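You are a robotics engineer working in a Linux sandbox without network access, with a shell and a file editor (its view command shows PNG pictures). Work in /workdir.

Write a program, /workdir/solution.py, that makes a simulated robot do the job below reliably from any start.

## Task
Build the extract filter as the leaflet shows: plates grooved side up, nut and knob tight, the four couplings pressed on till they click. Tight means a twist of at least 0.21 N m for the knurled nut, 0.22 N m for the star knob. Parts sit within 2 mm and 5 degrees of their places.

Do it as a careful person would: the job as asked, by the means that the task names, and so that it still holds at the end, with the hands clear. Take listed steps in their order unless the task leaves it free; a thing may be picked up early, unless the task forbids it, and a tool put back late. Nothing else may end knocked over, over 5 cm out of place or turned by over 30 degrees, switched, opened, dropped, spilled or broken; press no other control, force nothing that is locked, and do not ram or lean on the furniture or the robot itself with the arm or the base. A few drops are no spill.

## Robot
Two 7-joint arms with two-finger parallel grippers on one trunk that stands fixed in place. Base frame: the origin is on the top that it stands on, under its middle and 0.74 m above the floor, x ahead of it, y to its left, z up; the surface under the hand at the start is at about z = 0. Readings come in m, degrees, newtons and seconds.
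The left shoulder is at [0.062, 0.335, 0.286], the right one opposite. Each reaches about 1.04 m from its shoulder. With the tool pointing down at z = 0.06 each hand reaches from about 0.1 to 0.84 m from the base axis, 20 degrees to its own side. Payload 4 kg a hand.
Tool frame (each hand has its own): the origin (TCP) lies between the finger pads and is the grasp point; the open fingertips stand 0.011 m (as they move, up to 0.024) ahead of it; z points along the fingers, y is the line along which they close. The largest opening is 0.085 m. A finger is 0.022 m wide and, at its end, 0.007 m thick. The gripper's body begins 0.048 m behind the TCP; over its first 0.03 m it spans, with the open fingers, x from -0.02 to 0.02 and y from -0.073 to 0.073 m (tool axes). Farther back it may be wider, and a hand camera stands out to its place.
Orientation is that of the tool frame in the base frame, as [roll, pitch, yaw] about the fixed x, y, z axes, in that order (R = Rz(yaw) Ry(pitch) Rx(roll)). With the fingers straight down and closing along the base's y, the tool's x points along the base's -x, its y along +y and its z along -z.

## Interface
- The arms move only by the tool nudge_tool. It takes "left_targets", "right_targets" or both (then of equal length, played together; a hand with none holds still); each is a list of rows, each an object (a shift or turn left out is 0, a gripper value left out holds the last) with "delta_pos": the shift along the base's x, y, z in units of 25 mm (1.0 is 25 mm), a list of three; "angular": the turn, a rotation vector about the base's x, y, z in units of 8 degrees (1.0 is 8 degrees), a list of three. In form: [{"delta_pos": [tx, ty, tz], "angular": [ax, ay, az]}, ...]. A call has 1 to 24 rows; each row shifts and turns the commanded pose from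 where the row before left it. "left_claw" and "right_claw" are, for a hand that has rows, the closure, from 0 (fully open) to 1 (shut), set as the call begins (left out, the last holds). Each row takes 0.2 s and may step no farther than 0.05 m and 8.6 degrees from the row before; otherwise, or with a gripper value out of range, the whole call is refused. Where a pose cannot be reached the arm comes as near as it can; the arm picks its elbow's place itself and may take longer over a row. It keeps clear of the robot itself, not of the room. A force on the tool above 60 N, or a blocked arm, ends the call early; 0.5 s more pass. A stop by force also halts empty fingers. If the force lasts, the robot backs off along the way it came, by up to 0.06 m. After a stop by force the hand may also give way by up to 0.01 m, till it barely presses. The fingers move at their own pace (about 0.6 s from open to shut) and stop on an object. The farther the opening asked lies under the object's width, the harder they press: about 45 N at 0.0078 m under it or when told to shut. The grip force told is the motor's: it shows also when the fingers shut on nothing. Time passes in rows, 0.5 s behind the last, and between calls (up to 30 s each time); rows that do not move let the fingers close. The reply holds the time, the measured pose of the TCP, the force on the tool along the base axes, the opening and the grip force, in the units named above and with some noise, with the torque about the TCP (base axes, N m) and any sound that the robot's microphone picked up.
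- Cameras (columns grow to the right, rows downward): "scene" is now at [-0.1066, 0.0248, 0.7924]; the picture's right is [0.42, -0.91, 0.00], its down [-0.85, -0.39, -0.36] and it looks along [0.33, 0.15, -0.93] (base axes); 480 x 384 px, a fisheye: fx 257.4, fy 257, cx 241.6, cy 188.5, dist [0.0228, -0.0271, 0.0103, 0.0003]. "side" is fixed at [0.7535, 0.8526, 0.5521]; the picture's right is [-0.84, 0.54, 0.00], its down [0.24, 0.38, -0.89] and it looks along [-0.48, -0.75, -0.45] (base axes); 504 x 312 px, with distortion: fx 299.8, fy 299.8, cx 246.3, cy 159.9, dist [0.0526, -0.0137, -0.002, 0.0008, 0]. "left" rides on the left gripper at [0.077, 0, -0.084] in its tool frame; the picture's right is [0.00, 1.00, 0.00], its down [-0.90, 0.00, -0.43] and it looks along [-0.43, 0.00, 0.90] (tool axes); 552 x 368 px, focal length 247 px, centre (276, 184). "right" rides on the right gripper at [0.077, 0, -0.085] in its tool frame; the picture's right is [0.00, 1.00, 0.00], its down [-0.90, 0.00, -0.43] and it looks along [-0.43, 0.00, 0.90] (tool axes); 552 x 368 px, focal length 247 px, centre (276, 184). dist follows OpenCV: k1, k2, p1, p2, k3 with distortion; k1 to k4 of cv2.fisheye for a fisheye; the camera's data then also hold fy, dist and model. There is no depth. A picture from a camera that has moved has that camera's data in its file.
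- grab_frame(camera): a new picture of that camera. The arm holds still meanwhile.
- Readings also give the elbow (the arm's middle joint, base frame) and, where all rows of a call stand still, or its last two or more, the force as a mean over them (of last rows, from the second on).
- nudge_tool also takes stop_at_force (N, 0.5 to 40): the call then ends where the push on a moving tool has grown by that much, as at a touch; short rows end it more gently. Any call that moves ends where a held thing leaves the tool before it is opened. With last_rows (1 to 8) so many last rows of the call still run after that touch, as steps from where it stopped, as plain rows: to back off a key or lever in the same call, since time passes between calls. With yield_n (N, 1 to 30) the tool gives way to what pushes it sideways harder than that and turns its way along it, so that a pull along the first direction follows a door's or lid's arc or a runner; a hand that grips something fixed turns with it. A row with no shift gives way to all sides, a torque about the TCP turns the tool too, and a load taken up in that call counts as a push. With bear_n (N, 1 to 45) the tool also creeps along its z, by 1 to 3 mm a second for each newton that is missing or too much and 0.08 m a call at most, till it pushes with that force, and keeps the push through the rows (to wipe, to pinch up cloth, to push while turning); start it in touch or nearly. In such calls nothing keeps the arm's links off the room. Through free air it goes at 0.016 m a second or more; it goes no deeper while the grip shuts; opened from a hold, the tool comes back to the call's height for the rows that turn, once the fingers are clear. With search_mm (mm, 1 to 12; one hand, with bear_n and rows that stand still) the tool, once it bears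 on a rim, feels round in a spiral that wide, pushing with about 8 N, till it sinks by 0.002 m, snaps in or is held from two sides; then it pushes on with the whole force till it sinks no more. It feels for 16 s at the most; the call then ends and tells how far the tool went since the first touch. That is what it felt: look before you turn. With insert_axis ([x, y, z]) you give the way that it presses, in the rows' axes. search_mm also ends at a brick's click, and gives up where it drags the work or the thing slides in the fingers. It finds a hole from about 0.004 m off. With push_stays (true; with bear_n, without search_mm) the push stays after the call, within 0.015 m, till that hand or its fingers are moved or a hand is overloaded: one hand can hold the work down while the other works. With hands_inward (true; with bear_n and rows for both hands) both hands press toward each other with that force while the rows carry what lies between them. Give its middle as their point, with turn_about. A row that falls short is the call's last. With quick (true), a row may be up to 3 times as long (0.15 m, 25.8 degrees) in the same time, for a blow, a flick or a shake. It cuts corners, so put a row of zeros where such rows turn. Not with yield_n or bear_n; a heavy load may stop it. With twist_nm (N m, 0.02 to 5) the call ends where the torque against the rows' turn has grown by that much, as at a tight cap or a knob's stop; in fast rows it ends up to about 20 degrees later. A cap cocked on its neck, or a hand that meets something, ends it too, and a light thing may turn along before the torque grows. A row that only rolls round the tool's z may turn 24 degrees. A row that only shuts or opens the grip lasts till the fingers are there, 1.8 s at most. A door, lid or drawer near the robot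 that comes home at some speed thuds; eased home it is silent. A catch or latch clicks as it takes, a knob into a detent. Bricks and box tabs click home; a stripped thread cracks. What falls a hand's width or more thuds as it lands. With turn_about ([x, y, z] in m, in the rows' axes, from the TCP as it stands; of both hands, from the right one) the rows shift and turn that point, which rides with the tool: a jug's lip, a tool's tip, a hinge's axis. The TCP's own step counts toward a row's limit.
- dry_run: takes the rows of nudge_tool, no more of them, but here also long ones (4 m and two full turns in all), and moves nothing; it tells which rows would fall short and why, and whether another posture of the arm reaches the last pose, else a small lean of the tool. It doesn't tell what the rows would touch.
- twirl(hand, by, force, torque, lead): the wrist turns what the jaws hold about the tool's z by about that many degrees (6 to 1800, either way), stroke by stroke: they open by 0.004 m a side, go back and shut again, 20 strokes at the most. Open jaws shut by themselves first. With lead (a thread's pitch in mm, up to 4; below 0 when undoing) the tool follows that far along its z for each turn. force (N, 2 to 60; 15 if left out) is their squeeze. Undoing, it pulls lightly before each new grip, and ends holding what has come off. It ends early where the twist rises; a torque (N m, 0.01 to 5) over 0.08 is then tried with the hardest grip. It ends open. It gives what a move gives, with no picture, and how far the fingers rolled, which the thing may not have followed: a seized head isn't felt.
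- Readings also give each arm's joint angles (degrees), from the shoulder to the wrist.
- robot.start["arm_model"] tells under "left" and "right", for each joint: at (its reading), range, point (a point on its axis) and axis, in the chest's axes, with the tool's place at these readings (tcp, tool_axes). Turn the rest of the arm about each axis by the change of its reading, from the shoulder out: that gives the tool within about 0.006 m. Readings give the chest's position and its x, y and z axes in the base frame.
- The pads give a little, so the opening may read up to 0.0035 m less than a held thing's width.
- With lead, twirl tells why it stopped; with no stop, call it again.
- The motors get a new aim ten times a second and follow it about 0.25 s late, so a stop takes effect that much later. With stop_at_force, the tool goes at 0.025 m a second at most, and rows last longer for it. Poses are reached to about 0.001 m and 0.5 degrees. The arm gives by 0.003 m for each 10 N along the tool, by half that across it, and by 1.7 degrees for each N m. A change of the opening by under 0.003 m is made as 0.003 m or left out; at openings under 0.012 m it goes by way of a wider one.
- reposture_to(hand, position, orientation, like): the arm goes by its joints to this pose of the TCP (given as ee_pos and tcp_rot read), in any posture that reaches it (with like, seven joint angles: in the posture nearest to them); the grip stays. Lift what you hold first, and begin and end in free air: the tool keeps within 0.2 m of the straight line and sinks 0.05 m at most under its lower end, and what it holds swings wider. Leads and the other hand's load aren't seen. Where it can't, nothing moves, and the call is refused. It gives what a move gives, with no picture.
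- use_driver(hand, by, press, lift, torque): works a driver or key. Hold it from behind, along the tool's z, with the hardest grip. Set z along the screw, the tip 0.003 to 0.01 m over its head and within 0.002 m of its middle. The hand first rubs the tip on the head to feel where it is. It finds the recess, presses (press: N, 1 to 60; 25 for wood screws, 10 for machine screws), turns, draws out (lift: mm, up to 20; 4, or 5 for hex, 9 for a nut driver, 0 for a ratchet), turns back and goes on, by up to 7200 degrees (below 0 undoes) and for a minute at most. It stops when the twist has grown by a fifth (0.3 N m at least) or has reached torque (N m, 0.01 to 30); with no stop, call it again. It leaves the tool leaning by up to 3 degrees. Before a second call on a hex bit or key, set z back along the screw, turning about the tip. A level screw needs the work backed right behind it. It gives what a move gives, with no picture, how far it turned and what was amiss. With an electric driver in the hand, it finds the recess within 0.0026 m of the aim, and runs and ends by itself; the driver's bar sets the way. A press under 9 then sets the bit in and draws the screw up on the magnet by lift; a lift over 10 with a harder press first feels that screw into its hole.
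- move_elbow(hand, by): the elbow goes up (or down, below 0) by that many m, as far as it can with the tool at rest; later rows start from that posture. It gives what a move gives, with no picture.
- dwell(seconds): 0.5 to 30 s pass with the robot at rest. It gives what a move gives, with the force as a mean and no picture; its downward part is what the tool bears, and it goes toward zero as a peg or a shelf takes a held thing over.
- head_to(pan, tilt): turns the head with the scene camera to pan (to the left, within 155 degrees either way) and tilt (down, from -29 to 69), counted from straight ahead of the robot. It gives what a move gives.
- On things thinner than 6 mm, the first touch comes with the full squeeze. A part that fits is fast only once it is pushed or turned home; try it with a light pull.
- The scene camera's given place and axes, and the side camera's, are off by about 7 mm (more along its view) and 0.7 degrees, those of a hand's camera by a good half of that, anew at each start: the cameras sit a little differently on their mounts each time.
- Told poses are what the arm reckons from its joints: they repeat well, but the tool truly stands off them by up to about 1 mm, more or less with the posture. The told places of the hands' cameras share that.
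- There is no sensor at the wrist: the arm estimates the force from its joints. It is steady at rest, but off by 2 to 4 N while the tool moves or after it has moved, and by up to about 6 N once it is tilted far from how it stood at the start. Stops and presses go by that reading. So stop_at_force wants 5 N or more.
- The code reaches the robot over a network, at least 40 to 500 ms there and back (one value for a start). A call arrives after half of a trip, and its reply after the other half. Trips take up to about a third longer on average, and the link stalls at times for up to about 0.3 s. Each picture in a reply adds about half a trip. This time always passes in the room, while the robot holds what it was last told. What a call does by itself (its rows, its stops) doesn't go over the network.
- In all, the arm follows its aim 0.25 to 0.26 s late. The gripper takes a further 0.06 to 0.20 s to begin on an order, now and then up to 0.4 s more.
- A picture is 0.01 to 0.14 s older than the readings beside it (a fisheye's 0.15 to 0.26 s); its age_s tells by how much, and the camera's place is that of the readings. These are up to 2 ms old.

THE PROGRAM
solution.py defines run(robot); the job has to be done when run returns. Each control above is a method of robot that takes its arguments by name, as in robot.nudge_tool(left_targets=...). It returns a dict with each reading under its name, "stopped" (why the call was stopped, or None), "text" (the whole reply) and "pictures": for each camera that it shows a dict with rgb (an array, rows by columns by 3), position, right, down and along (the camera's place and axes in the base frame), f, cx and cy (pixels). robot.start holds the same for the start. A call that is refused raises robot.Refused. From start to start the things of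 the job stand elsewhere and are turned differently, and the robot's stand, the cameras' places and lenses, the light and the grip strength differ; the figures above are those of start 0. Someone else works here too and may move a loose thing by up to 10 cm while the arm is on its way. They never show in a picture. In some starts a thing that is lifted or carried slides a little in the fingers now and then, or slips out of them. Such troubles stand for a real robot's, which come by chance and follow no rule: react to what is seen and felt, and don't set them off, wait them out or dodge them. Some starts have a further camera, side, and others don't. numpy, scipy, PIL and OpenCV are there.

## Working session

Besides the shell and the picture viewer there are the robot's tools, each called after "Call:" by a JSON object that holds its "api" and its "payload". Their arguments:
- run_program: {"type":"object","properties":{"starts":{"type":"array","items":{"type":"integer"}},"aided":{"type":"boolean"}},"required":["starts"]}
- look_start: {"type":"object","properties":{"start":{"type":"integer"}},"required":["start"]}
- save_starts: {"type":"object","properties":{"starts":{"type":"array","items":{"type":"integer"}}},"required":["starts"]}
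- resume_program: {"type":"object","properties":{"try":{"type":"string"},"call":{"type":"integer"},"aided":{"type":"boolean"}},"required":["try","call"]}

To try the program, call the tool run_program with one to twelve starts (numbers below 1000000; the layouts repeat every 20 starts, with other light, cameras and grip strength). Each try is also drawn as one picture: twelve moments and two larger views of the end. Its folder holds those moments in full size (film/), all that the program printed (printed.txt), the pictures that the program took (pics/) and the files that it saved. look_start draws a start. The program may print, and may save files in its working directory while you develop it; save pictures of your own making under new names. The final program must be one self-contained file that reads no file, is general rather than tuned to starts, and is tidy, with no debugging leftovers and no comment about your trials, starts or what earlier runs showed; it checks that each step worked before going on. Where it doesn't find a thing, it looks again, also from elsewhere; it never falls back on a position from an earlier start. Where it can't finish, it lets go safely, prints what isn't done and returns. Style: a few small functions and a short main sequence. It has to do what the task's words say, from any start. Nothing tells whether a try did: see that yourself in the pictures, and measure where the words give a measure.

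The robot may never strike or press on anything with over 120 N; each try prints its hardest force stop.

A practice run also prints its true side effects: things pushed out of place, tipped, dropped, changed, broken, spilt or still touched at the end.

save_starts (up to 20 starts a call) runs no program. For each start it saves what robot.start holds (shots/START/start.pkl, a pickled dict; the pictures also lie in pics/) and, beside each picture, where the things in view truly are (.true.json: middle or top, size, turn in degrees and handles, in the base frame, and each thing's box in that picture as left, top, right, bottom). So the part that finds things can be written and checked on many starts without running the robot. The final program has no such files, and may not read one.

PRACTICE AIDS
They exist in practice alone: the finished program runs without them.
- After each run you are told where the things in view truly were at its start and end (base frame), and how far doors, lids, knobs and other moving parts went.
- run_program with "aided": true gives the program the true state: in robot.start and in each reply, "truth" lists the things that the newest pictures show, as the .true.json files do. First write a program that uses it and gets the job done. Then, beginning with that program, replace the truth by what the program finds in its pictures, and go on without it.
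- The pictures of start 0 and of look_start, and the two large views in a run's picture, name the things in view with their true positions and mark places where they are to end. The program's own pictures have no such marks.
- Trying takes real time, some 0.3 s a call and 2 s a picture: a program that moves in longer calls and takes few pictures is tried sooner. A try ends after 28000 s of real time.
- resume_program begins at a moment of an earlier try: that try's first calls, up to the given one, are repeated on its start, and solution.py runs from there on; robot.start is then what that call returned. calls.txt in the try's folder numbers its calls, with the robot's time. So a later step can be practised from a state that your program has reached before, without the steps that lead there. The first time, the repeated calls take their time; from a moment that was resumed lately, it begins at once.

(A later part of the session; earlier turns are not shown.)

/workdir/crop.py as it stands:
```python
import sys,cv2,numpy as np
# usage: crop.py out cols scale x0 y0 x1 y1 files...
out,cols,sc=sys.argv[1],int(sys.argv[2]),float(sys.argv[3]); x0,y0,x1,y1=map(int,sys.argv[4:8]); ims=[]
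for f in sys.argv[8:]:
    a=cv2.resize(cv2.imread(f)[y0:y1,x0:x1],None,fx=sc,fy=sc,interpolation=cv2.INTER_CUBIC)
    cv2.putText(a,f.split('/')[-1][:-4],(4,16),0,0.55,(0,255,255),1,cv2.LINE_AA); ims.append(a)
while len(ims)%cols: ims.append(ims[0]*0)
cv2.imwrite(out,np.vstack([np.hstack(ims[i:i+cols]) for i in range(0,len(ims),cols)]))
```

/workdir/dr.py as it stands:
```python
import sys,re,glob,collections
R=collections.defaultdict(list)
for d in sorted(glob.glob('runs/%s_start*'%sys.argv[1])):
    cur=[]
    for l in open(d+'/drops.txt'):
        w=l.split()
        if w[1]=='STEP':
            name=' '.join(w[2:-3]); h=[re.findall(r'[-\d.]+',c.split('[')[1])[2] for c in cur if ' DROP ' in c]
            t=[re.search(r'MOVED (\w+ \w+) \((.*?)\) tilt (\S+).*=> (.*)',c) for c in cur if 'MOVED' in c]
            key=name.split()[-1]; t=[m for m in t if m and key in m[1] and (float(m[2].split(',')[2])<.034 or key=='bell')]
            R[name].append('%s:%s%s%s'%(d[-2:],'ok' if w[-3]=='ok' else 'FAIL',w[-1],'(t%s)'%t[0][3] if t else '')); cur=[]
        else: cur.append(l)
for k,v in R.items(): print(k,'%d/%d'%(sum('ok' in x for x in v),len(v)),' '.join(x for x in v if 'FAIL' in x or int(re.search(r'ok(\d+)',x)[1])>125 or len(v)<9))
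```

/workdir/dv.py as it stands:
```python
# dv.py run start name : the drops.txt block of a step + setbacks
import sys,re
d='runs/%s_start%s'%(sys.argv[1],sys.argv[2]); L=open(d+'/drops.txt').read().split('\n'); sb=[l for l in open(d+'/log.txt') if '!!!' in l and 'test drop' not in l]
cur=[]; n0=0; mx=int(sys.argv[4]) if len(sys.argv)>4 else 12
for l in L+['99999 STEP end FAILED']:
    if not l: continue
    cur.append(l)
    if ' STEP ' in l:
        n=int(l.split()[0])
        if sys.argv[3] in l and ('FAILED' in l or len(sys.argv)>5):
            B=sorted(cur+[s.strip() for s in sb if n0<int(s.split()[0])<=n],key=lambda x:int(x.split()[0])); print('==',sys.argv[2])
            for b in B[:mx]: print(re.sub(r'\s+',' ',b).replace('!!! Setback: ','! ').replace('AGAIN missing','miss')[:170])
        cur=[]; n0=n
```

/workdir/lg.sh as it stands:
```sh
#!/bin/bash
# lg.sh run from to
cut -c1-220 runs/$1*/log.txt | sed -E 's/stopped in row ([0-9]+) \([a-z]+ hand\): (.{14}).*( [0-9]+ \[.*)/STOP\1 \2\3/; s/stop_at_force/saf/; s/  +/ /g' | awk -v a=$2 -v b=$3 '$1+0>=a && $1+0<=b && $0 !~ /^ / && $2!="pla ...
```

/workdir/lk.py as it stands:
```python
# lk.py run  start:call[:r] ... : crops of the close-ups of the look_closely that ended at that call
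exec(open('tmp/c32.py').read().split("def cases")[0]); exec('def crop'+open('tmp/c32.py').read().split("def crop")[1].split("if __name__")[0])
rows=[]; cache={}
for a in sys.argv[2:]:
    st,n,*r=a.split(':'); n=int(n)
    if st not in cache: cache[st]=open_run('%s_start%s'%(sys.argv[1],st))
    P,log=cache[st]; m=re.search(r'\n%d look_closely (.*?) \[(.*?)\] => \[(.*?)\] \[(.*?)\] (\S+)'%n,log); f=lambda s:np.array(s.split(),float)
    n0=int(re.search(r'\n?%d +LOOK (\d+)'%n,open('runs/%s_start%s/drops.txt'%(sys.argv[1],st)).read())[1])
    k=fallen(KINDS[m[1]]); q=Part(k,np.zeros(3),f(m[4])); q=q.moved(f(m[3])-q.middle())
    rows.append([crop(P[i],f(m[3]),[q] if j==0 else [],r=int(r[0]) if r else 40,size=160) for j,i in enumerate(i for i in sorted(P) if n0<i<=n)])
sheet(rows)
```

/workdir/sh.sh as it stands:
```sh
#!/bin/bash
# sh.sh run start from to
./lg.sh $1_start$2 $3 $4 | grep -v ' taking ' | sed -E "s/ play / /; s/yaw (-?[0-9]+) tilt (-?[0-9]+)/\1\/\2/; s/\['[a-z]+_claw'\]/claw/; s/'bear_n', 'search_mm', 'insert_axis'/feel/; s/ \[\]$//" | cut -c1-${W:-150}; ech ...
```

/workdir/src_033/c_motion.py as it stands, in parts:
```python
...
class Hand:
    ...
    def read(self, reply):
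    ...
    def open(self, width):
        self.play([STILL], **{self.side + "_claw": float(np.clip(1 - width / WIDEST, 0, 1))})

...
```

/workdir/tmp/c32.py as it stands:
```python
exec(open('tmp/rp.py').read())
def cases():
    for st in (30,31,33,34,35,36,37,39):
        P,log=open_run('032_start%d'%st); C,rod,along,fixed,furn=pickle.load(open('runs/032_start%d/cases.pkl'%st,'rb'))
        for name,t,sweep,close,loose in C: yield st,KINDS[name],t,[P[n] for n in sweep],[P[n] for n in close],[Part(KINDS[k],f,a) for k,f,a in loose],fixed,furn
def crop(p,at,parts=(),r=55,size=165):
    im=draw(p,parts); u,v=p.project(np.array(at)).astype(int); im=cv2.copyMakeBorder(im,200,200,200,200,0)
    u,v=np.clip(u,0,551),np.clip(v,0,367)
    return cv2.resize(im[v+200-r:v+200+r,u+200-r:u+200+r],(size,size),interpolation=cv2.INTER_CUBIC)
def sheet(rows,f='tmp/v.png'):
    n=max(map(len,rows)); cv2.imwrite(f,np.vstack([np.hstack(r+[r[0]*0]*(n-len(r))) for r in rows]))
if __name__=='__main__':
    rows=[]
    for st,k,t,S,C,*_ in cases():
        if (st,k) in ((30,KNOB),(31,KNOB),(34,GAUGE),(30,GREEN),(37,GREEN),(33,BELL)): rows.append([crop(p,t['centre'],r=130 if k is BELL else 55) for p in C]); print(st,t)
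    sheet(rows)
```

Call:
{"api": "run_program", "payload": {"starts": [31,34,35,37,39,32,38,22], "aided": true}}

```text
start 31: the program ran to its end; ended at 3330 s after 1507 calls; force stops 0; side effects: df gauge on the floor; picture: runs/034_start31/film.png
truly, at the start (base frame, m): outlet plate middle [0.2, -0.473, 0.005], turned 57.0 degrees; filter pad middle [0.288, 0.411, 0.019], turned -102.0 degrees; inlet plate middle [0.374, -0.006, 0.005], turned -100.0 degrees; filter pad middle [0.269, 0.325, 0.019], turned -102.0 degrees; outlet plate middle [0.515, -0.263, 0.005], turned 56.0 degrees; filter pad middle [0.25, 0.239, 0.019], turned -102.0 degrees; inlet plate middle [0.386, -0.41, 0.005], turned 170.0 degrees; filter pad middle [0.356, 0.352, 0.019], turned -102.0 degrees; outlet plate middle [0.158, -0.341, 0.005], turned 64.0 degrees; filter pad middle [0.338, 0.266, 0.019], turned -102.0 degrees; pressure disc middle [0.298, -0.203, 0.005], turned 143.0 degrees; filter bell middle [0.159, -0.015, 0.068], turned -66.0 degrees; sealing washer middle [0.323, -0.306, 0.004], turned 119.0 degrees; knurled nut middle [0.397, -0.234, 0.007], turned 98.0 degrees; star knob middle [0.111, -0.239, 0.013], turned 43.0 degrees; inlet tail middle [0.56, 0.427, 0.011], turned -12.0 degrees
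truly, at the end (base frame, m): outlet plate middle [0.291, 0.01, 0.097], turned 16.0 degrees; filter pad middle [0.291, 0.01, 0.09], turned -63.0 degrees; inlet plate middle [0.29, 0.01, 0.083], turned 51.0 degrees; filter pad middle [0.29, 0.01, 0.062], turned -84.0 degrees; outlet plate middle [0.29, 0.01, 0.041], turned -109.0 degrees; filter pad middle [0.29, 0.01, 0.104], turned -33.0 degrees; inlet plate middle [0.29, 0.009, 0.055], turned 121.0 degrees; filter pad middle [0.291, 0.01, 0.076], turned -63.0 degrees; outlet plate middle [0.29, 0.01, 0.069], turned 64.0 degrees; filter pad middle [0.29, 0.01, 0.048], turned -71.0 degrees; pressure disc middle [0.29, 0.01, 0.111], turned 103.0 degrees; filter bell middle [0.291, 0.01, 0.096], turned -167.0 degrees; sealing washer middle [0.29, 0.011, 0.167], turned -21.0 degrees; knurled nut middle [0.29, 0.01, 0.123], turned 14.0 degrees; star knob middle [0.29, 0.01, 0.184], turned -61.0 degrees; inlet tail middle [0.29, 0.135, 0.056], turned 30.0 degrees

start 34: the program ran to its end; ended at 3778 s after 1688 calls; force stops 0; side effects: none; picture: runs/034_start34/film.png
truly, at the start (base frame, m): outlet plate middle [0.331, -0.047, 0.005], turned 150.0 degrees; filter pad middle [0.167, 0.371, 0.019], turned -87.0 degrees; inlet plate middle [0.188, -0.468, 0.005], turned -152.0 degrees; filter pad middle [0.171, 0.283, 0.019], turned -87.0 degrees; outlet plate middle [0.066, -0.205, 0.005], turned 159.0 degrees; filter pad middle [0.176, 0.195, 0.019], turned -87.0 degrees; inlet plate middle [0.352, -0.324, 0.005], turned -19.0 degrees; filter pad middle [0.249, 0.331, 0.019], turned -87.0 degrees; outlet plate middle [0.26, -0.328, 0.005], turned -121.0 degrees; filter pad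 middle [0.254, 0.243, 0.019], turned -87.0 degrees; pressure disc middle [0.302, -0.432, 0.005], turned -97.0 degrees; filter bell middle [0.246, -0.227, 0.068], turned 79.0 degrees; knurled nut middle [0.236, -0.564, 0.007], turned 0.0 degrees; star knob middle [0.351, -0.519, 0.013], turned -83.0 degrees; inlet tail middle [0.171, -0.093, 0.011], turned -132.0 degrees; pressure gauge middle [0.464, 0.343, 0.021], turned 135.0 degrees
truly, at the end (base frame, m): outlet plate middle [0.24, -0.039, 0.041], turned 115.0 degrees; filter pad middle [0.24, -0.04, 0.104], turned -66.0 degrees; inlet plate middle [0.24, -0.039, 0.083], turned 159.0 degrees; filter pad middle [0.24, -0.04, 0.076], turned -80.0 degrees; outlet plate middle [0.24, -0.04, 0.069], turned 141.0 degrees; filter pad middle [0.24, -0.04, 0.048], turned -85.0 degrees; inlet plate middle [0.24, -0.04, 0.055], turned -78.0 degrees; filter pad middle [0.24, -0.04, 0.09], turned -57.0 degrees; outlet plate middle [0.24, -0.039, 0.097], turned -93.0 degrees; filter pad middle [0.24, -0.04, 0.062], turned -80.0 degrees; pressure disc middle [0.24, -0.039, 0.111], turned -146.0 degrees; filter bell middle [0.24, -0.04, 0.096], turned -79.0 degrees; knurled nut middle [0.24, -0.04, 0.123], turned -97.0 degrees; star knob middle [0.24, -0.04, 0.184], turned 150.0 degrees; inlet tail middle [0.24, 0.085, 0.056], turned -35.0 degrees; pressure gauge middle [0.414, 0.21, 0.018], turned 147.0 degrees

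start 35: the program ran to its end; ended at 3625 s after 1526 calls; force stops 0; side effects: none; picture: runs/034_start35/film.png
truly, at the start (base frame, m): outlet plate middle [0.222, -0.502, 0.005], turned -160.0 degrees; filter pad middle [0.33, 0.325, 0.019], turned -106.0 degrees; inlet plate middle [0.276, -0.322, 0.005], turned -170.0 degrees; filter pad middle [0.306, 0.24, 0.019], turned -106.0 degrees; outlet plate middle [0.57, -0.399, 0.005], turned 56.0 degrees; filter pad middle [0.281, 0.156, 0.019], turned -106.0 degrees; inlet plate middle [0.47, -0.531, 0.005], turned 76.0 degrees; filter pad middle [0.395, 0.26, 0.019], turned -106.0 degrees; outlet plate middle [0.131, -0.192, 0.005], turned 8.0 degrees; filter pad middle [0.37, 0.176, 0.019], turned -106.0 degrees; pressure disc middle [0.41, -0.423, 0.005], turned -63.0 degrees; filter bell middle [0.39, -0.291, 0.068], turned -115.0 degrees; sealing washer middle [0.192, -0.299, 0.004], turned -41.0 degrees; knurled nut middle [0.274, -0.406, 0.007], turned 108.0 degrees; star knob middle [0.255, -0.591, 0.013], turned -172.0 degrees; inlet tail middle [0.356, -0.097, 0.011], turned -64.0 degrees
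truly, at the end (base frame, m): outlet plate middle [0.291, -0.09, 0.097], turned 151.0 degrees; filter pad middle [0.29, -0.09, 0.09], turned -84.0 degrees; inlet plate middle [0.29, -0.09, 0.083], turned 159.0 degrees; filter pad middle [0.29, -0.09, 0.076], turned -106.0 degrees; outlet plate middle [0.29, -0.09, 0.069], turned 144.0 degrees; filter pad middle [0.29, -0.09, 0.104], turned 157.0 degrees; inlet plate middle [0.291, -0.09, 0.055], turned 7.0 degrees; filter pad middle [0.29, -0.09, 0.062], turned -4.0 degrees; outlet plate middle [0.29, -0.089, 0.041], turned -14.0 degrees; filter pad middle [0.29, -0.09, 0.048], turned 5.0 degrees; pressure disc middle [0.291, -0.09, 0.111], turned -44.0 degrees; filter bell middle [0.29, -0.089, 0.096], turned 3.0 degrees; sealing washer middle [0.29, -0.09, 0.167], turned -65.0 degrees; knurled nut middle [0.29, -0.09, 0.122], turned 74.0 degrees; star knob middle [0.289, -0.638, 0.016], turned -160.0 degrees; inlet tail middle [0.29, 0.035, 0.056], turned 106.0 degrees

start 37: the program ran to its end; ended at 7619 s after 3009 calls; force stops 1, the hardest at 75 N; side effects: df inlet is still touched; picture: runs/034_start37/film.png
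truly, at the start (base frame, m): outlet plate middle [0.199, -0.11, 0.005], turned -76.0 degrees; filter pad middle [0.235, 0.313, 0.019], turned -90.0 degrees; inlet plate middle [0.463, -0.366, 0.005], turned -84.0 degrees; filter pad middle [0.235, 0.225, 0.019], turned -90.0 degrees; outlet plate middle [0.207, -0.383, 0.005], turned -117.0 degrees; filter pad middle [0.235, 0.137, 0.019], turned -90.0 degrees; inlet plate middle [0.351, -0.57, 0.005], turned -101.0 degrees; filter pad middle [0.315, 0.269, 0.019], turned -90.0 degrees; outlet plate middle [0.489, -0.466, 0.005], turned 23.0 degrees; filter pad middle [0.315, 0.181, 0.019], turned -90.0 degrees; pressure disc middle [0.167, -0.493, 0.005], turned -119.0 degrees; filter bell middle [0.412, -0.278, 0.068], turned -87.0 degrees; sealing washer middle [0.385, -0.145, 0.004], turned -151.0 degrees; knurled nut middle [0.233, -0.306, 0.007], turned 137.0 degrees; star knob middle [0.303, -0.485, 0.013], turned 111.0 degrees; inlet tail middle [0.408, 0.282, 0.011], turned -160.0 degrees
truly, at the end (base frame, m): outlet plate middle [0.29, -0.09, 0.069], turned -54.0 degrees; filter pad middle [0.29, -0.09, 0.089], turned 50.0 degrees; inlet plate middle [0.29, -0.09, 0.055], turned 94.0 degrees; filter pad middle [0.29, -0.09, 0.062], turned 38.0 degrees; outlet plate middle [0.29, -0.09, 0.096], turned -93.0 degrees; filter pad middle [0.29, -0.09, 0.103], turned 63.0 degrees; inlet plate middle [0.29, -0.091, 0.082], turned -24.0 degrees; filter pad middle [0.29, -0.09, 0.075], turned 63.0 degrees; outlet plate middle [0.29, -0.09, 0.041], turned -96.0 degrees; filter pad middle [0.29, -0.09, 0.048], turned 61.0 degrees; pressure disc middle [0.29, -0.09, 0.11], turned -158.0 degrees; filter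 bell middle [0.506, -0.15, 0.037], turned 5.0 degrees; sealing washer middle [0.29, -0.09, 0.133], turned -106.0 degrees; knurled nut middle [0.29, -0.09, 0.122], turned 159.0 degrees; star knob middle [0.29, -0.09, 0.183], turned -39.0 degrees; inlet tail middle [0.291, 0.036, 0.327], turned 110.0 degrees

start 39: the program ran to its end; ended at 4640 s after 2095 calls; force stops 0; side effects: none; picture: runs/034_start39/film.png
truly, at the start (base frame, m): outlet plate middle [0.189, -0.199, 0.005], turned 171.0 degrees; filter pad middle [0.234, 0.376, 0.019], turned -89.0 degrees; inlet plate middle [0.4, -0.125, 0.005], turned 108.0 degrees; filter pad middle [0.235, 0.288, 0.019], turned -89.0 degrees; outlet plate middle [0.308, -0.397, 0.005], turned -141.0 degrees; filter pad middle [0.236, 0.2, 0.019], turned -89.0 degrees; inlet plate middle [0.443, -0.399, 0.005], turned 51.0 degrees; filter pad middle [0.314, 0.333, 0.019], turned -89.0 degrees; outlet plate middle [0.136, -0.072, 0.005], turned 92.0 degrees; filter pad middle [0.315, 0.245, 0.019], turned -89.0 degrees; pressure disc middle [0.539, -0.362, 0.005], turned -22.0 degrees; filter bell middle [0.351, -0.241, 0.068], turned -166.0 degrees; sealing washer middle [0.388, -0.324, 0.004], turned 29.0 degrees; knurled nut middle [0.421, -0.005, 0.007], turned 161.0 degrees; star knob middle [0.126, -0.418, 0.013], turned -139.0 degrees; inlet tail middle [0.065, 0.141, 0.011], turned -32.0 degrees
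truly, at the end (base frame, m): outlet plate middle [0.291, 0.01, 0.041], turned -179.0 degrees; filter pad middle [0.29, 0.01, 0.089], turned -76.0 degrees; inlet plate middle [0.29, 0.01, 0.055], turned -21.0 degrees; filter pad middle [0.291, 0.01, 0.062], turned -88.0 degrees; outlet plate middle [0.29, 0.01, 0.096], turned 118.0 degrees; filter pad middle [0.211, 0.149, 0.007], turned -143.0 degrees; inlet plate middle [0.29, 0.009, 0.082], turned -52.0 degrees; filter pad middle [0.29, 0.01, 0.075], turned -47.0 degrees; outlet plate middle [0.29, 0.011, 0.069], turned 137.0 degrees; filter pad middle [0.29, 0.009, 0.048], turned -58.0 degrees; pressure disc middle [0.29, 0.01, 0.106], turned -165.0 degrees; filter bell middle [0.29, 0.01, 0.096], turned -134.0 degrees; sealing washer middle [0.29, 0.01, 0.167], turned -116.0 degrees; knurled nut middle [0.29, 0.01, 0.123], turned -84.0 degrees; star knob middle [0.29, 0.01, 0.184], turned 150.0 degrees; inlet tail middle [0.29, 0.135, 0.056], turned 30.0 degrees

start 32: the program ran to its end; ended at 4776 s after 2063 calls; force stops 0; side effects: df drain on the floor; picture: runs/034_start32/film.png
truly, at the start (base frame, m): outlet plate middle [0.438, -0.584, 0.005], turned -130.0 degrees; filter pad middle [0.197, 0.312, 0.019], turned -94.0 degrees; inlet plate middle [0.176, -0.375, 0.005], turned -89.0 degrees; filter pad middle [0.191, 0.224, 0.019], turned -94.0 degrees; outlet plate middle [0.023, -0.195, 0.005], turned -52.0 degrees; filter pad middle [0.186, 0.136, 0.019], turned -94.0 degrees; inlet plate middle [0.403, -0.136, 0.005], turned 154.0 degrees; filter pad middle [0.274, 0.263, 0.019], turned -94.0 degrees; outlet plate middle [0.328, -0.497, 0.005], turned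 -96.0 degrees; filter pad middle [0.268, 0.175, 0.019], turned -94.0 degrees; pressure disc middle [0.326, -0.274, 0.005], turned 12.0 degrees; filter bell middle [0.411, -0.4, 0.068], turned -15.0 degrees; sealing washer middle [0.507, -0.347, 0.004], turned 15.0 degrees; knurled nut middle [0.133, -0.492, 0.007], turned -162.0 degrees; star knob middle [0.538, -0.541, 0.013], turned 38.0 degrees; inlet tail middle [0.412, -0.043, 0.011], turned -101.0 degrees
truly, at the end (base frame, m): outlet plate middle [0.29, -0.09, 0.096], turned 43.0 degrees; filter pad middle [0.29, -0.09, 0.089], turned 35.0 degrees; inlet plate middle [0.29, -0.09, 0.082], turned -111.0 degrees; filter pad middle [0.29, -0.09, 0.062], turned 27.0 degrees; outlet plate middle [0.29, -0.09, 0.041], turned -61.0 degrees; filter pad middle [0.29, -0.091, 0.103], turned -124.0 degrees; inlet plate middle [0.29, -0.091, 0.055], turned 103.0 degrees; filter pad middle [0.29, -0.09, 0.075], turned 45.0 degrees; outlet plate middle [0.29, -0.091, 0.069], turned -56.0 degrees; filter pad middle [0.29, -0.09, 0.048], turned 35.0 degrees; pressure disc middle [0.29, -0.091, 0.11], turned -39.0 degrees; filter bell middle [0.29, -0.09, 0.096], turned -113.0 degrees; knurled nut middle [0.291, -0.09, 0.122], turned 16.0 degrees; star knob middle [0.29, -0.09, 0.184], turned 77.0 degrees; inlet tail middle [0.29, 0.035, 0.056], turned 109.0 degrees; pressure gauge middle [0.29, -0.015, 0.053], turned -100.0 degrees

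start 38: the program ran to its end; ended at 5085 s after 2291 calls; force stops 1, the hardest at 60 N; side effects: none; picture: runs/034_start38/film.png
truly, at the start (base frame, m): outlet plate middle [0.219, -0.318, 0.005], turned 148.0 degrees; inlet plate middle [0.154, 0.057, 0.005], turned 68.0 degrees; filter pad middle [0.182, 0.405, 0.019], turned -94.0 degrees; outlet plate middle [0.028, -0.222, 0.005], turned -125.0 degrees; filter pad middle [0.175, 0.317, 0.019], turned -94.0 degrees; inlet plate middle [0.251, -0.152, 0.005], turned -179.0 degrees; filter pad middle [0.265, 0.443, 0.019], turned -94.0 degrees; outlet plate middle [0.117, -0.141, 0.005], turned 81.0 degrees; filter pad middle [0.258, 0.355, 0.019], turned -94.0 degrees; pressure disc middle [0.412, -0.264, 0.005], turned 172.0 degrees; filter bell middle [0.349, -0.033, 0.068], turned -9.0 degrees; sealing washer middle [0.473, -0.218, 0.004], turned -5.0 degrees; knurled nut middle [0.098, -0.441, 0.007], turned 154.0 degrees; star knob middle [0.324, -0.281, 0.013], turned -142.0 degrees; inlet tail middle [0.371, 0.448, 0.011], turned 39.0 degrees; pressure gauge middle [0.487, 0.415, 0.021], turned 149.0 degrees
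truly, at the end (base frame, m): outlet plate middle [0.24, 0.06, 0.041], turned 135.0 degrees; filter pad middle [0.241, 0.06, 0.103], turned 108.0 degrees; inlet plate middle [0.241, 0.06, 0.082], turned 86.0 degrees; filter pad middle [0.241, 0.06, 0.089], turned -34.0 degrees; outlet plate middle [0.241, 0.06, 0.096], turned 174.0 degrees; filter pad middle [0.241, 0.06, 0.062], turned -56.0 degrees; inlet plate middle [0.241, 0.06, 0.055], turned -141.0 degrees; filter pad middle [0.24, 0.06, 0.048], turned -143.0 degrees; outlet plate middle [0.241, 0.06, 0.069], turned 31.0 degrees; filter pad middle [0.24, 0.061, 0.075], turned -14.0 degrees; pressure disc middle [0.241, 0.06, 0.11], turned 44.0 degrees; filter bell middle [0.388, 0.0, 0.036], turned 15.0 degrees; knurled nut middle [0.09, -0.436, 0.015], turned 174.0 degrees; star knob middle [0.24, 0.06, 0.183], turned 70.0 degrees; inlet tail middle [0.24, 0.185, 0.056], turned 30.0 degrees; pressure gauge middle [0.24, 0.135, 0.053], turned 174.0 degrees

start 22: the program ran to its end; ended at 4183 s after 1870 calls; force stops 0; side effects: none; picture: runs/034_start22/film.png
truly, at the start (base frame, m): outlet plate middle [0.372, -0.152, 0.005], turned 148.0 degrees; filter pad middle [0.246, 0.433, 0.019], turned -90.0 degrees; inlet plate middle [0.252, -0.172, 0.005], turned 70.0 degrees; filter pad middle [0.246, 0.345, 0.019], turned -90.0 degrees; outlet plate middle [0.181, -0.347, 0.005], turned -48.0 degrees; filter pad middle [0.247, 0.257, 0.019], turned -90.0 degrees; inlet plate middle [0.195, -0.028, 0.005], turned 115.0 degrees; filter pad middle [0.326, 0.39, 0.019], turned -90.0 degrees; outlet plate middle [0.071, -0.097, 0.005], turned -175.0 degrees; filter pad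 middle [0.326, 0.302, 0.019], turned -90.0 degrees; pressure disc middle [0.386, -0.378, 0.005], turned -23.0 degrees; filter bell middle [0.388, -0.003, 0.068], turned -46.0 degrees; sealing washer middle [0.215, -0.262, 0.004], turned -171.0 degrees; knurled nut middle [0.288, -0.245, 0.007], turned -8.0 degrees; star knob middle [0.468, -0.47, 0.013], turned 107.0 degrees; inlet tail middle [0.554, 0.218, 0.011], turned -142.0 degrees
truly, at the end (base frame, m): outlet plate middle [0.29, 0.01, 0.069], turned -43.0 degrees; filter pad middle [0.29, 0.01, 0.09], turned 89.0 degrees; filter pad middle [0.29, 0.01, 0.062], turned 72.0 degrees; outlet plate middle [0.29, 0.01, 0.097], turned 162.0 degrees; filter pad middle [0.29, 0.009, 0.104], turned 134.0 degrees; inlet plate middle [0.29, 0.01, 0.055], turned 135.0 degrees; filter pad middle [0.289, 0.01, 0.076], turned 89.0 degrees; outlet plate middle [0.29, 0.011, 0.041], turned 84.0 degrees; filter pad middle [0.29, 0.01, 0.048], turned 73.0 degrees; pressure disc middle [0.289, 0.01, 0.111], turned 143.0 degrees; filter bell middle [0.29, 0.01, 0.096], turned -71.0 degrees; star knob middle [0.29, 0.01, 0.184], turned -157.0 degrees; inlet tail middle [0.29, 0.135, 0.056], turned -44.0 degrees; pressure gauge middle [0.451, -0.015, 0.018], turned 137.0 degrees; drain cap middle [0.29, -0.065, 0.044], turned -92.0 degrees; outlet tail middle [0.29, -0.115, 0.056], turned 15.0 degrees
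```

```bash
cd /workdir; python3 dr.py 034 | cut -c1-150; python3 dv.py 034 37 "" 7 | head -50
```

```text
green plate 24/24 
filter pad 39/40 22:ok126 37:ok132 39:FAIL357
orange plate 16/16 
pressure disc 8/8 22:ok24 31:ok23 32:ok42 34:ok24 35:ok24 37:ok22 38:ok24 39:ok28
knurled nut 5/8 22:ok264 31:ok97 32:FAIL415 34:ok138 35:ok112 37:FAIL425 38:FAIL345 39:ok313
bell 6/8 22:ok186 31:ok157 32:ok189 34:ok113 35:ok138 37:FAIL550 38:FAIL441 39:ok65
sealing washer 7/8 22:ok121 31:ok91 32:ok70 34:ok75 35:ok87 37:FAIL248 38:ok107 39:ok92
star knob 7/8 22:ok117 31:ok101 32:ok156 34:ok80 35:FAIL267 37:ok172 38:ok184 39:ok143
gauge 5/8 22:FAIL378 31:FAIL321 32:ok142 34:FAIL426 35:ok161 37:ok409 38:ok122 39:ok332
drain cap 4/8 22:ok129 31:ok108 32:FAIL416 34:FAIL239 35:ok96 37:FAIL499 38:ok444 39:FAIL226
red tail 7/8 22:ok55 31:ok34 32:ok36 34:ok48 35:ok37 37:FAIL43 38:ok36 39:ok37
blue tail 7/8 22:ok96 31:ok96 32:ok78 34:ok84 35:ok83 37:FAIL31 38:ok85 39:ok103
== 37
614 DROP knurled nut [ 0.263 -0.253 0.087]
664 LOOK 640 knurled nut [0.288 0.383 0.007] tilt 0 match 0.28 []
675 LOOK 664 knurled nut [ 0.134 -0.434 0.017] tilt 78 match 0.78 [('knurled nut', (0.133, -0.435, 0.015), 90)]
707 LOOK 690 knurled nut [ 0.4 -0.077 0.016] tilt 90 match 0.79 [('knurled nut', (0.398, -0.077, 0.015), 90)]
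742 LOOK 723 knurled nut [ 0.395 -0.189 0.008] tilt 2 match 0.91 [('knurled nut', (0.394, -0.19, 0.007), 180)]
742 miss []
784 ! the knurled nut did not get tight
== 37
1036 DROP bell [ 0.414 -0.278 0.061]
1085 LOOK 1065 bell [0.037 0.008 0.102] tilt 11 match 0.67 []
1097 ! the fingers got no hold on the bell
1138 LOOK 1119 bell [ 0.367 -0.143 0.039] tilt 88 match 0.65 [('sealing washer', (0.389, -0.144, 0.004), 0)]
1173 LOOK 1157 bell [ 0.459 -0.085 0.093] tilt 39 match 0.49 [('sealing washer', (0.389, -0.144, 0.004), 0)]
1195 LOOK 1173 bell [ 0.298 -0.48 0.052] tilt 79 match 0.13 []
1215 LOOK 1195 bell [0.226 0.281 0.044] tilt 179 match 0.14 []
== 37
1589 DROP sealing washer [ 0.366 -0.137 0.095]
1632 LOOK 1609 sealing washer [ 0.38 -0.145 0.005] tilt 3 match 0.97 [('sealing washer', (0.379, -0.146, 0.004), 180)]
1632 miss []
1654 ! the washer is not on the bell
1689 miss ['sealing washer']
1689 ! no sealing washer is to be seen
1712 miss ['sealing washer']
== 37
2417 DROP drain cap [ 0.353 -0.047 0.124]
2461 ! the right hand did not reach its place
2526 LOOK 2500 drain cap [0.239 0.006 0.012] tilt 1 match 0.20 []
2550 LOOK 2526 drain cap [ 0.344 -0.196 0.016] tilt 162 match 0.22 []
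2576 LOOK 2550 drain cap [0.274 0.058 0.013] tilt 179 match 0.11 []
2576 miss ['drain cap']
2576 ! no drain cap is to be seen
== 37
2918 ! the right arm found no way to its place
2922 ! the right arm found no way to its place
2926 ! the right arm found no way to its place
2930 ! the right arm found no way to its place
2934 ! the right arm found no way to its place
2938 ! the right arm found no way to its place
2942 ! the right arm found no way to its place
== 37
2949 ! the right arm found no way to its place
2953 ! the right arm found no way to its place
2957 ! the right arm found no way to its place
2961 ! the right arm found no way to its place
2965 ! the right arm found no way to its place
2969 ! the right arm found no way to its place
2973 ! the right arm found no way to its place
== 37
2981 ! the right arm found no way to its place
```

```bash
cd /workdir; W=170 ./sh.sh 034 37 2905 2926; grep -hE "above|60 N|over 60" runs/034_start3[78]/log.txt | cut -c1-200 | head; grep -h "stopped in row" runs/034_start3[78]/log.txt | sed -E 's/.*hand\): (.{25}).*/\1/' | sort | uniq -c
```

```text
2905 r 7495.7 [0.4036 0.0344 0.212 ] -131/21 F [-2.4, 0.4, -1.9] op 0.0337 0.1 15
2906 r 7499.4 [0.5051 0.2166 0.0988] -162/31 F [-1.9, 1.8, 0.0] op 0.0337 0.0 14
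2907 r 7505.0 [0.4034 0.2797 0.0952] -157/49 F [0.3, 0.5, -0.7] op 0.0337 0.0 11
2907 travel [ -80.8 -61.7 -133.8 86.6 12.3 12.7 -72.3] [ 76. 53. -0. 88. 85. 38. -125.]
2908 fit take red tail [0.4318 0.2911 0.011 ] shift mm [1.4 0.3 0. ] match 1.00
2908 fit take red tail [0.432 0.2904 0.011 ] shift mm [-0. -0.1 0. ] match 1.00
2909 r 7508.1 [0.4051 0.2809 0.0562] -160/49 F [-2.6, -1.5, 1.5] op 0.0337 0.1 1 ['saf']
2910 r 7510.2 [0.4049 0.2807 0.0263] -160/49 F [-2.2, -0.7, 2.6] op 0.0337 0.1 1 ['saf']
2911 fit is_there red tail [0.4314 0.2902 0.0108] shift mm [-0.6 -0.2 -0.2] match 0.98
2912 r 7512.3 [0.4048 0.2806 0.0265] -160/49 F [-2.2, -0.5, 2.8] op 0.0219 48.3 1 claw
2913 r 7513.4 [0.4057 0.2799 0.0659] -160/49 F [-1.0, 0.3, -1.1] op 0.0219 48.4 foot [0.4329 0.2896 0.0503] 1
2914 r 7517.9 [0.3644 0.3623 0.0677] -152/59 F [1.2, 1.0, 0.6] op 0.0219 48.5 foot [0.3922 0.3763 0.0573] 14
2915 r 7525.3 [0.3444 0.1348 0.0905] -85/-17 F [-0.9, 1.9, -1.4] op 0.0219 48.3 foot [0.3474 0.1316 0.058 ] 22
2916 r 7527.6 [0.2851 0.0505 0.1257] -70/-40 F [-0.1, -0.6, -1.4] op 0.0219 48.0 foot [0.2903 0.036 0.0968] 7
2917 r 7530.2 [0.2858 0.0505 0.3295] -70/-39 F [-2.0, 0.6, -0.6] op 0.0219 48.3 foot [0.291 0.036 0.3005] 5
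2918 !!! Setback: the right arm found no way to its place
2919 l 7531.7 [0.3409 0.5595 0.4003] 89/11 F [-4.1, 0.8, 2.8] op 0.0852 0.1 1 claw
2920 l 7532.8 [0.3409 0.5594 0.4003] 89/11 F [-3.8, 1.0, 2.9] op 0.0852 0.0 1 claw
2921 r 7534.0 [0.2856 0.0506 0.3294] -70/-39 F [-1.9, 0.7, -0.5] op 0.0219 48.6 foot [0.2908 0.0361 0.3004] 1
2922 !!! Setback: the right arm found no way to its place
2923 l 7535.5 [0.3409 0.5594 0.4003] 89/11 F [-3.9, 1.0, 2.7] op 0.0852 0.0 1 claw
2924 l 7536.6 [0.3409 0.5594 0.4003] 89/11 F [-3.9, 0.8, 2.9] op 0.0852 0.0 1 claw
2925 r 7537.9 [0.2857 0.0509 0.3305] -70/-39 F [-1.8, 0.8, -0.7] op 0.0219 47.4 foot [0.2909 0.0364 0.3015] 1
2926 !!! Setback: the right arm found no way to its place

      7 it sank and bears again, 
     22 the force on the tool cha
      2 the force on the tool pas
```

```bash
cd /workdir; python3 - <<'E'
import re,glob,numpy as np
for d in sorted(glob.glob('runs/03[134]_start*')):
    L=open(d+'/log.txt').read().split('\n'); prev={}; side=None; out=[]; n=0; worst=0
    for l in L:
        w=l.split()
        if len(w)>2 and w[1]=='play': side=w[2]
        m=re.match(r'(\d+) travel \[(.*?)\] \[(.*?)\]',l)
        if m:
            a,b=(np.array(m[i].split(),float) for i in (2,3)); off=abs(a[2])>75 or a[1]*b[1]<0 and abs(a[1]-b[1])>30
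            if off and not prev.get(side): out.append('%s%s'%(side,m[1]))
            prev[side]=off; n+=off
    rp=sum(' reposture ' in l for l in L); nw=sum('found no way' in l for l in L)
    if out or nw: print(d[5:],'off',n,out[:8],'reposture',rp,'noway',nw)
E
grep -n "reposture_to" runs/034_start37/calls.txt | sed -n '1,4p' | cut -c1-330; grep -h -B1 -A1 "force on the tool pas" runs/034_start3[78]/log.txt | sed -E 's/ +/ /g' | cut -c1-200
```

```text
031_start100 off 11 ['r78', 'r141', 'l394', 'r562', 'r656'] reposture 0 noway 0
031_start101 off 11 ['l51', 'l70', 'l158', 'l222', 'l322', 'r376'] reposture 1 noway 0
031_start102 off 10 ['r3', 'l13', 'l62', 'l405', 'l424', 'l538', 'l601', 'l625'] reposture 0 noway 0
031_start103 off 1 ['l12'] reposture 0 noway 0
031_start104 off 7 ['l226', 'l392', 'l417', 'r428', 'r469', 'l709', 'r763'] reposture 0 noway 0
031_start105 off 11 ['r26', 'l53', 'l166', 'l213', 'l270', 'l317'] reposture 0 noway 0
031_start106 off 28 ['r3', 'r26', 'r107', 'r167', 'r188', 'r234', 'r283', 'r321'] reposture 2 noway 0
031_start107 off 25 ['r3', 'l12', 'l135', 'r468', 'r509', 'r539', 'l558', 'r572'] reposture 0 noway 0
031_start108 off 11 ['r5', 'r71', 'r421', 'l451', 'r492', 'l507', 'r580'] reposture 0 noway 0
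031_start109 off 13 ['l50', 'r234', 'r280', 'l331', 'l436', 'l525', 'r530', 'r570'] reposture 1 noway 0
031_start110 off 16 ['r25', 'r37', 'l46', 'r106', 'l217', 'l273', 'l395', 'r573'] reposture 0 noway 0
031_start111 off 18 ['l51', 'l61', 'r104', 'l269', 'l316', 'r407', 'l410', 'r494'] reposture 0 noway 0
033_start28 off 112 ['l354', 'r400', 'l560', 'r729', 'r843', 'l916', 'l930', 'l1192'] reposture 9 noway 0
033_start31 off 71 ['r5', 'l206', 'l382', 'l553', 'l803', 'l842', 'l887', 'l949'] reposture 6 noway 0
033_start33 off 55 ['l176', 'l297', 'l427', 'l577', 'l685', 'r736', 'l821', 'l940'] reposture 5 noway 0
033_start34 off 113 ['r5', 'r35', 'l220', 'r564', 'l587', 'r683', 'r732', 'r812'] reposture 9 noway 2
033_start35 off 130 ['r5', 'l14', 'r29', 'r143', 'l266', 'l298', 'r554', 'l654'] reposture 5 noway 0
033_start36 off 63 ['l47', 'r126', 'l213', 'l246', 'r318', 'l406', 'r500', 'l547'] reposture 3 noway 0
033_start37 off 131 ['l195', 'l213', 'r359', 'l414', 'l537', 'l581', 'r789', 'r829'] reposture 2 noway 0
033_start39 off 87 ['r3', 'r26', 'l204', 'l255', 'l375', 'l397', 'l451', 'r503'] reposture 3 noway 0
034_start22 off 51 ['r3', 'l64', 'r118', 'r171', 'l180', 'l737', 'l836', 'r895'] reposture 2 noway 0
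034_start31 off 46 ['r5', 'l208', 'l280', 'l326', 'r397', 'r418', 'r475', 'r597'] reposture 0 noway 0
034_start32 off 36 ['l203', 'l245', 'l623', 'l724', 'r762', 'l837', 'r1075', 'r1125'] reposture 2 noway 0
034_start34 off 34 ['r5', 'r35', 'l60', 'l97', 'r694', 'l831', 'r983', 'r1043'] reposture 1 noway 0
034_start35 off 56 ['r5', 'l14', 'r29', 'r216', 'l237', 'l289', 'r319', 'l347'] reposture 1 noway 0
034_start37 off 143 ['l190', 'r642', 'l648', 'l870', 'r922', 'r1179', 'r1249', 'r1304'] reposture 1 noway 25
034_start38 off 79 ['r2', 'r123', 'l204', 'r299', 'l330', 'l365', 'l393', 'r426'] reposture 8 noway 0
034_start39 off 67 ['r3', 'l198', 'l285', 'r322', 'l381', 'l443', 'r499', 'r584'] reposture 1 noway 0
2519:2519 6511.5 s reposture_to
2359 travel [ 80.1 41.1 48.4 111.2 -21.9 43.5 -82.4] [ 48. 34. -0. 110. 21. 43. -125.]
2361 play r 6143.7 [ 0.3811 -0.0859 0.1072] yaw -240 tilt 16 F [-3.9, -0.6, -1.4] op 0.0541 2.3 stopped in row 3 (right hand): the force on the tool passed 15 []
2362 play r 6146.2 [ 0.4004 -0.1201 0.1045] yaw -179 tilt 0 F [-0.7, 1.6, 0.2] op 0.0524 0.0 8 []
--
2145 play r 4792.3 [ 0.2422 -0.0173 0.0853] yaw -239 tilt 14 F [-4.4, -2.9, 0.3] op 0.0216 37.2 foot [ 0.2403 -0.0133 0.0506] stopped in row 4 (right hand): the force on the tool changed 9 ['stop_at_f
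2146 play r 4796.4 [ 0.2418 -0.019 0.0677] yaw -240 tilt 13 F [-4.9, -1.8, 3.4] op 0.0216 37.3 foot [ 0.2398 -0.0146 0.0331] stopped in row 2 (right hand): the force on the tool passed 2 ['bear_n', 's
2147 play r 4798.3 [ 0.2418 -0.0189 0.0678] yaw -240 tilt 13 F [-4.6, -0.5, -1.7] op 0.0343 0.1 1 ['right_claw']
```

```bash
cd /workdir; python3 dv.py 034 22 gauge 7; python3 dv.py 034 34 gauge 7;  python3 dv.py 034 31 gauge 5; for s in 34 39 32; do python3 dv.py 034 $s cap 6; done; python3 dv.py 034 32 nut 9; python3 dv.py 034 38 nut 6; python3 dv.py 034 38 bell 8; python3 dv.py 034 35 knob 5; python3 dv.py 034 39 pad 9
```

```text
== 22
1218 DROP gauge [0.406 0.097 0.048]
1270 LOOK 1249 gauge [ 0.451 -0.01 0.024] tilt 158 match 0.48 [('pressure gauge', (0.451, -0.015, 0.018), 68)]
1270 LOOK 1270 gauge [ 0.005 -0.398 0.026] tilt 6 match 0.18 []
1286 LOOK 1270 gauge [ 0.503 -0.167 0.026] tilt 33 match -0.06 []
1286 miss ['gauge']
1286 ! no gauge is to be seen
1337 LOOK 1310 gauge [ 0.322 -0.037 0.027] tilt 92 match 0.17 []
== 34
899 DROP gauge [0.429 0.233 0.057]
954 LOOK 931 gauge [0.412 0.207 0.02 ] tilt 76 match 0.59 [('pressure gauge', (0.414, 0.21, 0.018), 68)]
958 ! the gauge is not where it was
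1004 LOOK 981 gauge [0.413 0.206 0.02 ] tilt 74 match 0.62 [('pressure gauge', (0.414, 0.21, 0.018), 68)]
1008 ! the gauge is not where it was
1064 LOOK 1041 gauge [0.413 0.206 0.02 ] tilt 76 match 0.63 [('pressure gauge', (0.414, 0.21, 0.018), 68)]
1071 ! the gauge is not where it was
== 31
959 DROP gauge [0.359 0.463 0.048]
995 LOOK 995 gauge [0.002 0.397 0.027] tilt 9 match 0.18 []
1018 LOOK 995 gauge [0.258 0.406 0.024] tilt 0 match 0.12 []
1038 LOOK 1018 gauge [0.586 0.467 0.019] tilt 178 match 0.13 []
1038 miss ['gauge']
== 34
1325 DROP drain cap [0.058 0.192 0.041]
1352 LOOK 1352 drain cap [-0.002 0.133 0.014] tilt 74 match 0.81 []
1352 ! the fallen drain cap is out of reach
1387 LOOK 1387 drain cap [-0.003 0.133 0.015] tilt 164 match 0.72 []
1398 ! the fingers got no hold on the drain cap
1423 LOOK 1423 drain cap [-0.021 0.129 0.012] tilt 83 match 0.80 []
== 39
1732 DROP drain cap [0.061 0.204 0.04 ]
1782 LOOK 1756 drain cap [0.344 0.105 0.015] tilt 176 match 0.19 []
1782 LOOK 1782 drain cap [-0.019 0.155 0.012] tilt 95 match 0.77 []
1782 ! the fallen drain cap is out of reach
1822 LOOK 1822 drain cap [-0.019 0.153 0.012] tilt 94 match 0.80 []
1822 ! the fallen drain cap is out of reach
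== 32
1544 DROP drain cap [0.353 0.402 0.041]
1601 LOOK 1576 drain cap [0.342 0.023 0.014] tilt 177 match 0.13 []
1623 LOOK 1601 drain cap [0.24 0.007 0.011] tilt 0 match 0.22 []
1648 LOOK 1623 drain cap [ 0.343 -0.198 0.019] tilt 179 match 0.23 []
1648 miss ['drain cap']
1648 ! no drain cap is to be seen
== 32
569 DROP knurled nut [ 0.132 -0.491 0.041]
621 LOOK 598 knurled nut [0.437 0.228 0.018] tilt 75 match 0.26 []
639 LOOK 621 knurled nut [ 0.117 -0.509 0.016] tilt 88 match 0.76 [('knurled nut', (0.116, -0.509, 0.015), 90)]
674 LOOK 656 knurled nut [ 0.398 -0.163 0.009] tilt 0 match 0.92 [('knurled nut', (0.398, -0.164, 0.007), 180)]
674 miss []
712 ! the knurled nut did not get tight
756 LOOK 736 knurled nut [ 0.352 -0.188 0.018] tilt 68 match 0.17 []
756 LOOK 756 knurled nut [ 0.653 -0.286 0.007] tilt 0 match 0.34 []
756 miss ['knurled nut']
== 38
535 DROP knurled nut [ 0.098 -0.442 0.107]
587 LOOK 564 knurled nut [0.398 0.351 0.007] tilt 0 match 0.10 []
587 LOOK 587 knurled nut [ 0.09 -0.435 0.016] tilt 89 match 0.71 []
587 ! the fallen knurled nut is out of reach
630 LOOK 611 gauge [0.536 0.356 0.019] tilt 70 match 0.81 []
674 LOOK 649 gauge [ 0.237 -0.2 0.024] tilt 0 match 0.98 [('pressure gauge', (0.238, -0.201, 0.021), 0)]
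== 38
881 DROP bell [0.339 0.005 0.095]
928 LOOK 906 bell [0.399 0.168 0.036] tilt 89 match 0.62 [('filter bell', (0.388, 0.145, 0.036), 90)]
928 ! the fallen bell is out of reach
978 LOOK 963 bell [ 0.185 -0.029 0.105] tilt 39 match 0.42 []
1003 LOOK 978 bell [0.259 0.154 0.111] tilt 28 match 0.56 []
1008 ! the bell is not where it was
1050 LOOK 1030 bell [0.4 0.169 0.036] tilt 89 match 0.62 [('filter bell', (0.388, 0.145, 0.036), 90)]
1050 ! the fallen bell is out of reach
== 35
885 ! the star knob has moved
914 LOOK 909 star knob [ 0.29 -0.639 0.017] tilt 72 match 0.81 [('star knob', (0.289, -0.638, 0.016), 65)]
914 ! the fallen star knob is out of reach
954 LOOK 949 star knob [ 0.29 -0.639 0.017] tilt 71 match 0.80 [('star knob', (0.289, -0.638, 0.016), 65)]
954 ! the fallen star knob is out of reach
== 39
401 ! the stray filter pad is not in the fingers
463 LOOK 436 stray filter pad [0.209 0.151 0.004] tilt 4 match 0.91 [('filter pad', (0.21, 0.15, 0.008), 169)]
463 miss []
470 ! the hand did not get down to the stray filter pad
496 miss []
506 ! the hand did not get down to the stray filter pad
546 miss []
555 ! the hand did not get down to the stray filter pad
581 miss []
```

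```bash
cd /workdir; ./lg.sh 034_start35 874 885 | cut -c1-190 | sed -E 's/ play / /'; python3 crop.py tmp/v.png 2 0.8 0 0 552 368 $(ls runs/034_start35/fit_8[78]*.jpg | tail -2)
```

```text
874 fit set_washer sealing washer [ 0.2904 -0.09 0.163 ] shift mm [ 0.5 -0.6 0. ] match 1.00
874 taking 6.1 right star knob [ 0.2557 -0.5913 -0. ] yaw -130 tilt 0
875 r 2133.2 [ 0.34 -0.5596 0.4006] yaw -90 tilt 11 F [2.5, -0.5, -0.2] op 0.0491 0.1 1 ['right_claw']
876 l 2137.7 [0.3025 0.3733 0.3585] yaw 78 tilt 16 F [1.2, -0.9, 1.9] op 0.0337 0.1 18 []
877 l 2139.8 [0.3399 0.5596 0.4003] yaw -269 tilt 12 F [1.1, -1.7, 1.5] op 0.0337 0.1 7 []
877 travel [-14.2 14.3 44.1 77.4 -16.6 102.1 146.2] [-46. 13. 0. 76. -8. 100. 136.]
878 r 2143.6 [ 0.2478 -0.468 0.28 ] yaw -99 tilt -8 F [1.5, -1.6, -0.8] op 0.0491 0.2 14 []
879 r 2147.6 [ 0.2585 -0.5862 0.1579] yaw -128 tilt 0 F [2.5, -1.9, -1.7] op 0.0491 0.1 14 []
880 r 2149.0 [ 0.2564 -0.5909 0.1578] yaw -129 tilt 0 F [2.6, -1.0, -0.5] op 0.0491 0.0 3 []
881 r 2152.2 [ 0.2547 -0.5905 0.0964] yaw -129 tilt 0 F [2.2, 0.0, 0.0] op 0.0491 0.0 2 ['saf']
881 travel [ 83.4 -32.9 125.5 127.2 42.3 40.6 62.3] [-53. 23. -0. 126. 0. 32. 103.]
882 fit take star knob [ 0.2551 -0.5917 -0. ] shift mm [-0.6 -0.4 0. ] match 0.81
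883 r 2155.1 [ 0.255 -0.5923 0.057 ] yaw -129 tilt 0 F [0.8, -1.4, -0.3] op 0.0491 0.0 1 ['saf']
884 r 2157.1 [ 0.2554 -0.5913 0.0276] yaw -130 tilt 0 F [-0.3, -1.7, 0.5] op 0.0491 0.0 1 ['saf']
885 fit is_there star knob [ 0.2551 -0.5917 -0. ] shift mm [0. 0. 0.] match 0.00
885 !!! Setback: the star knob has moved
```

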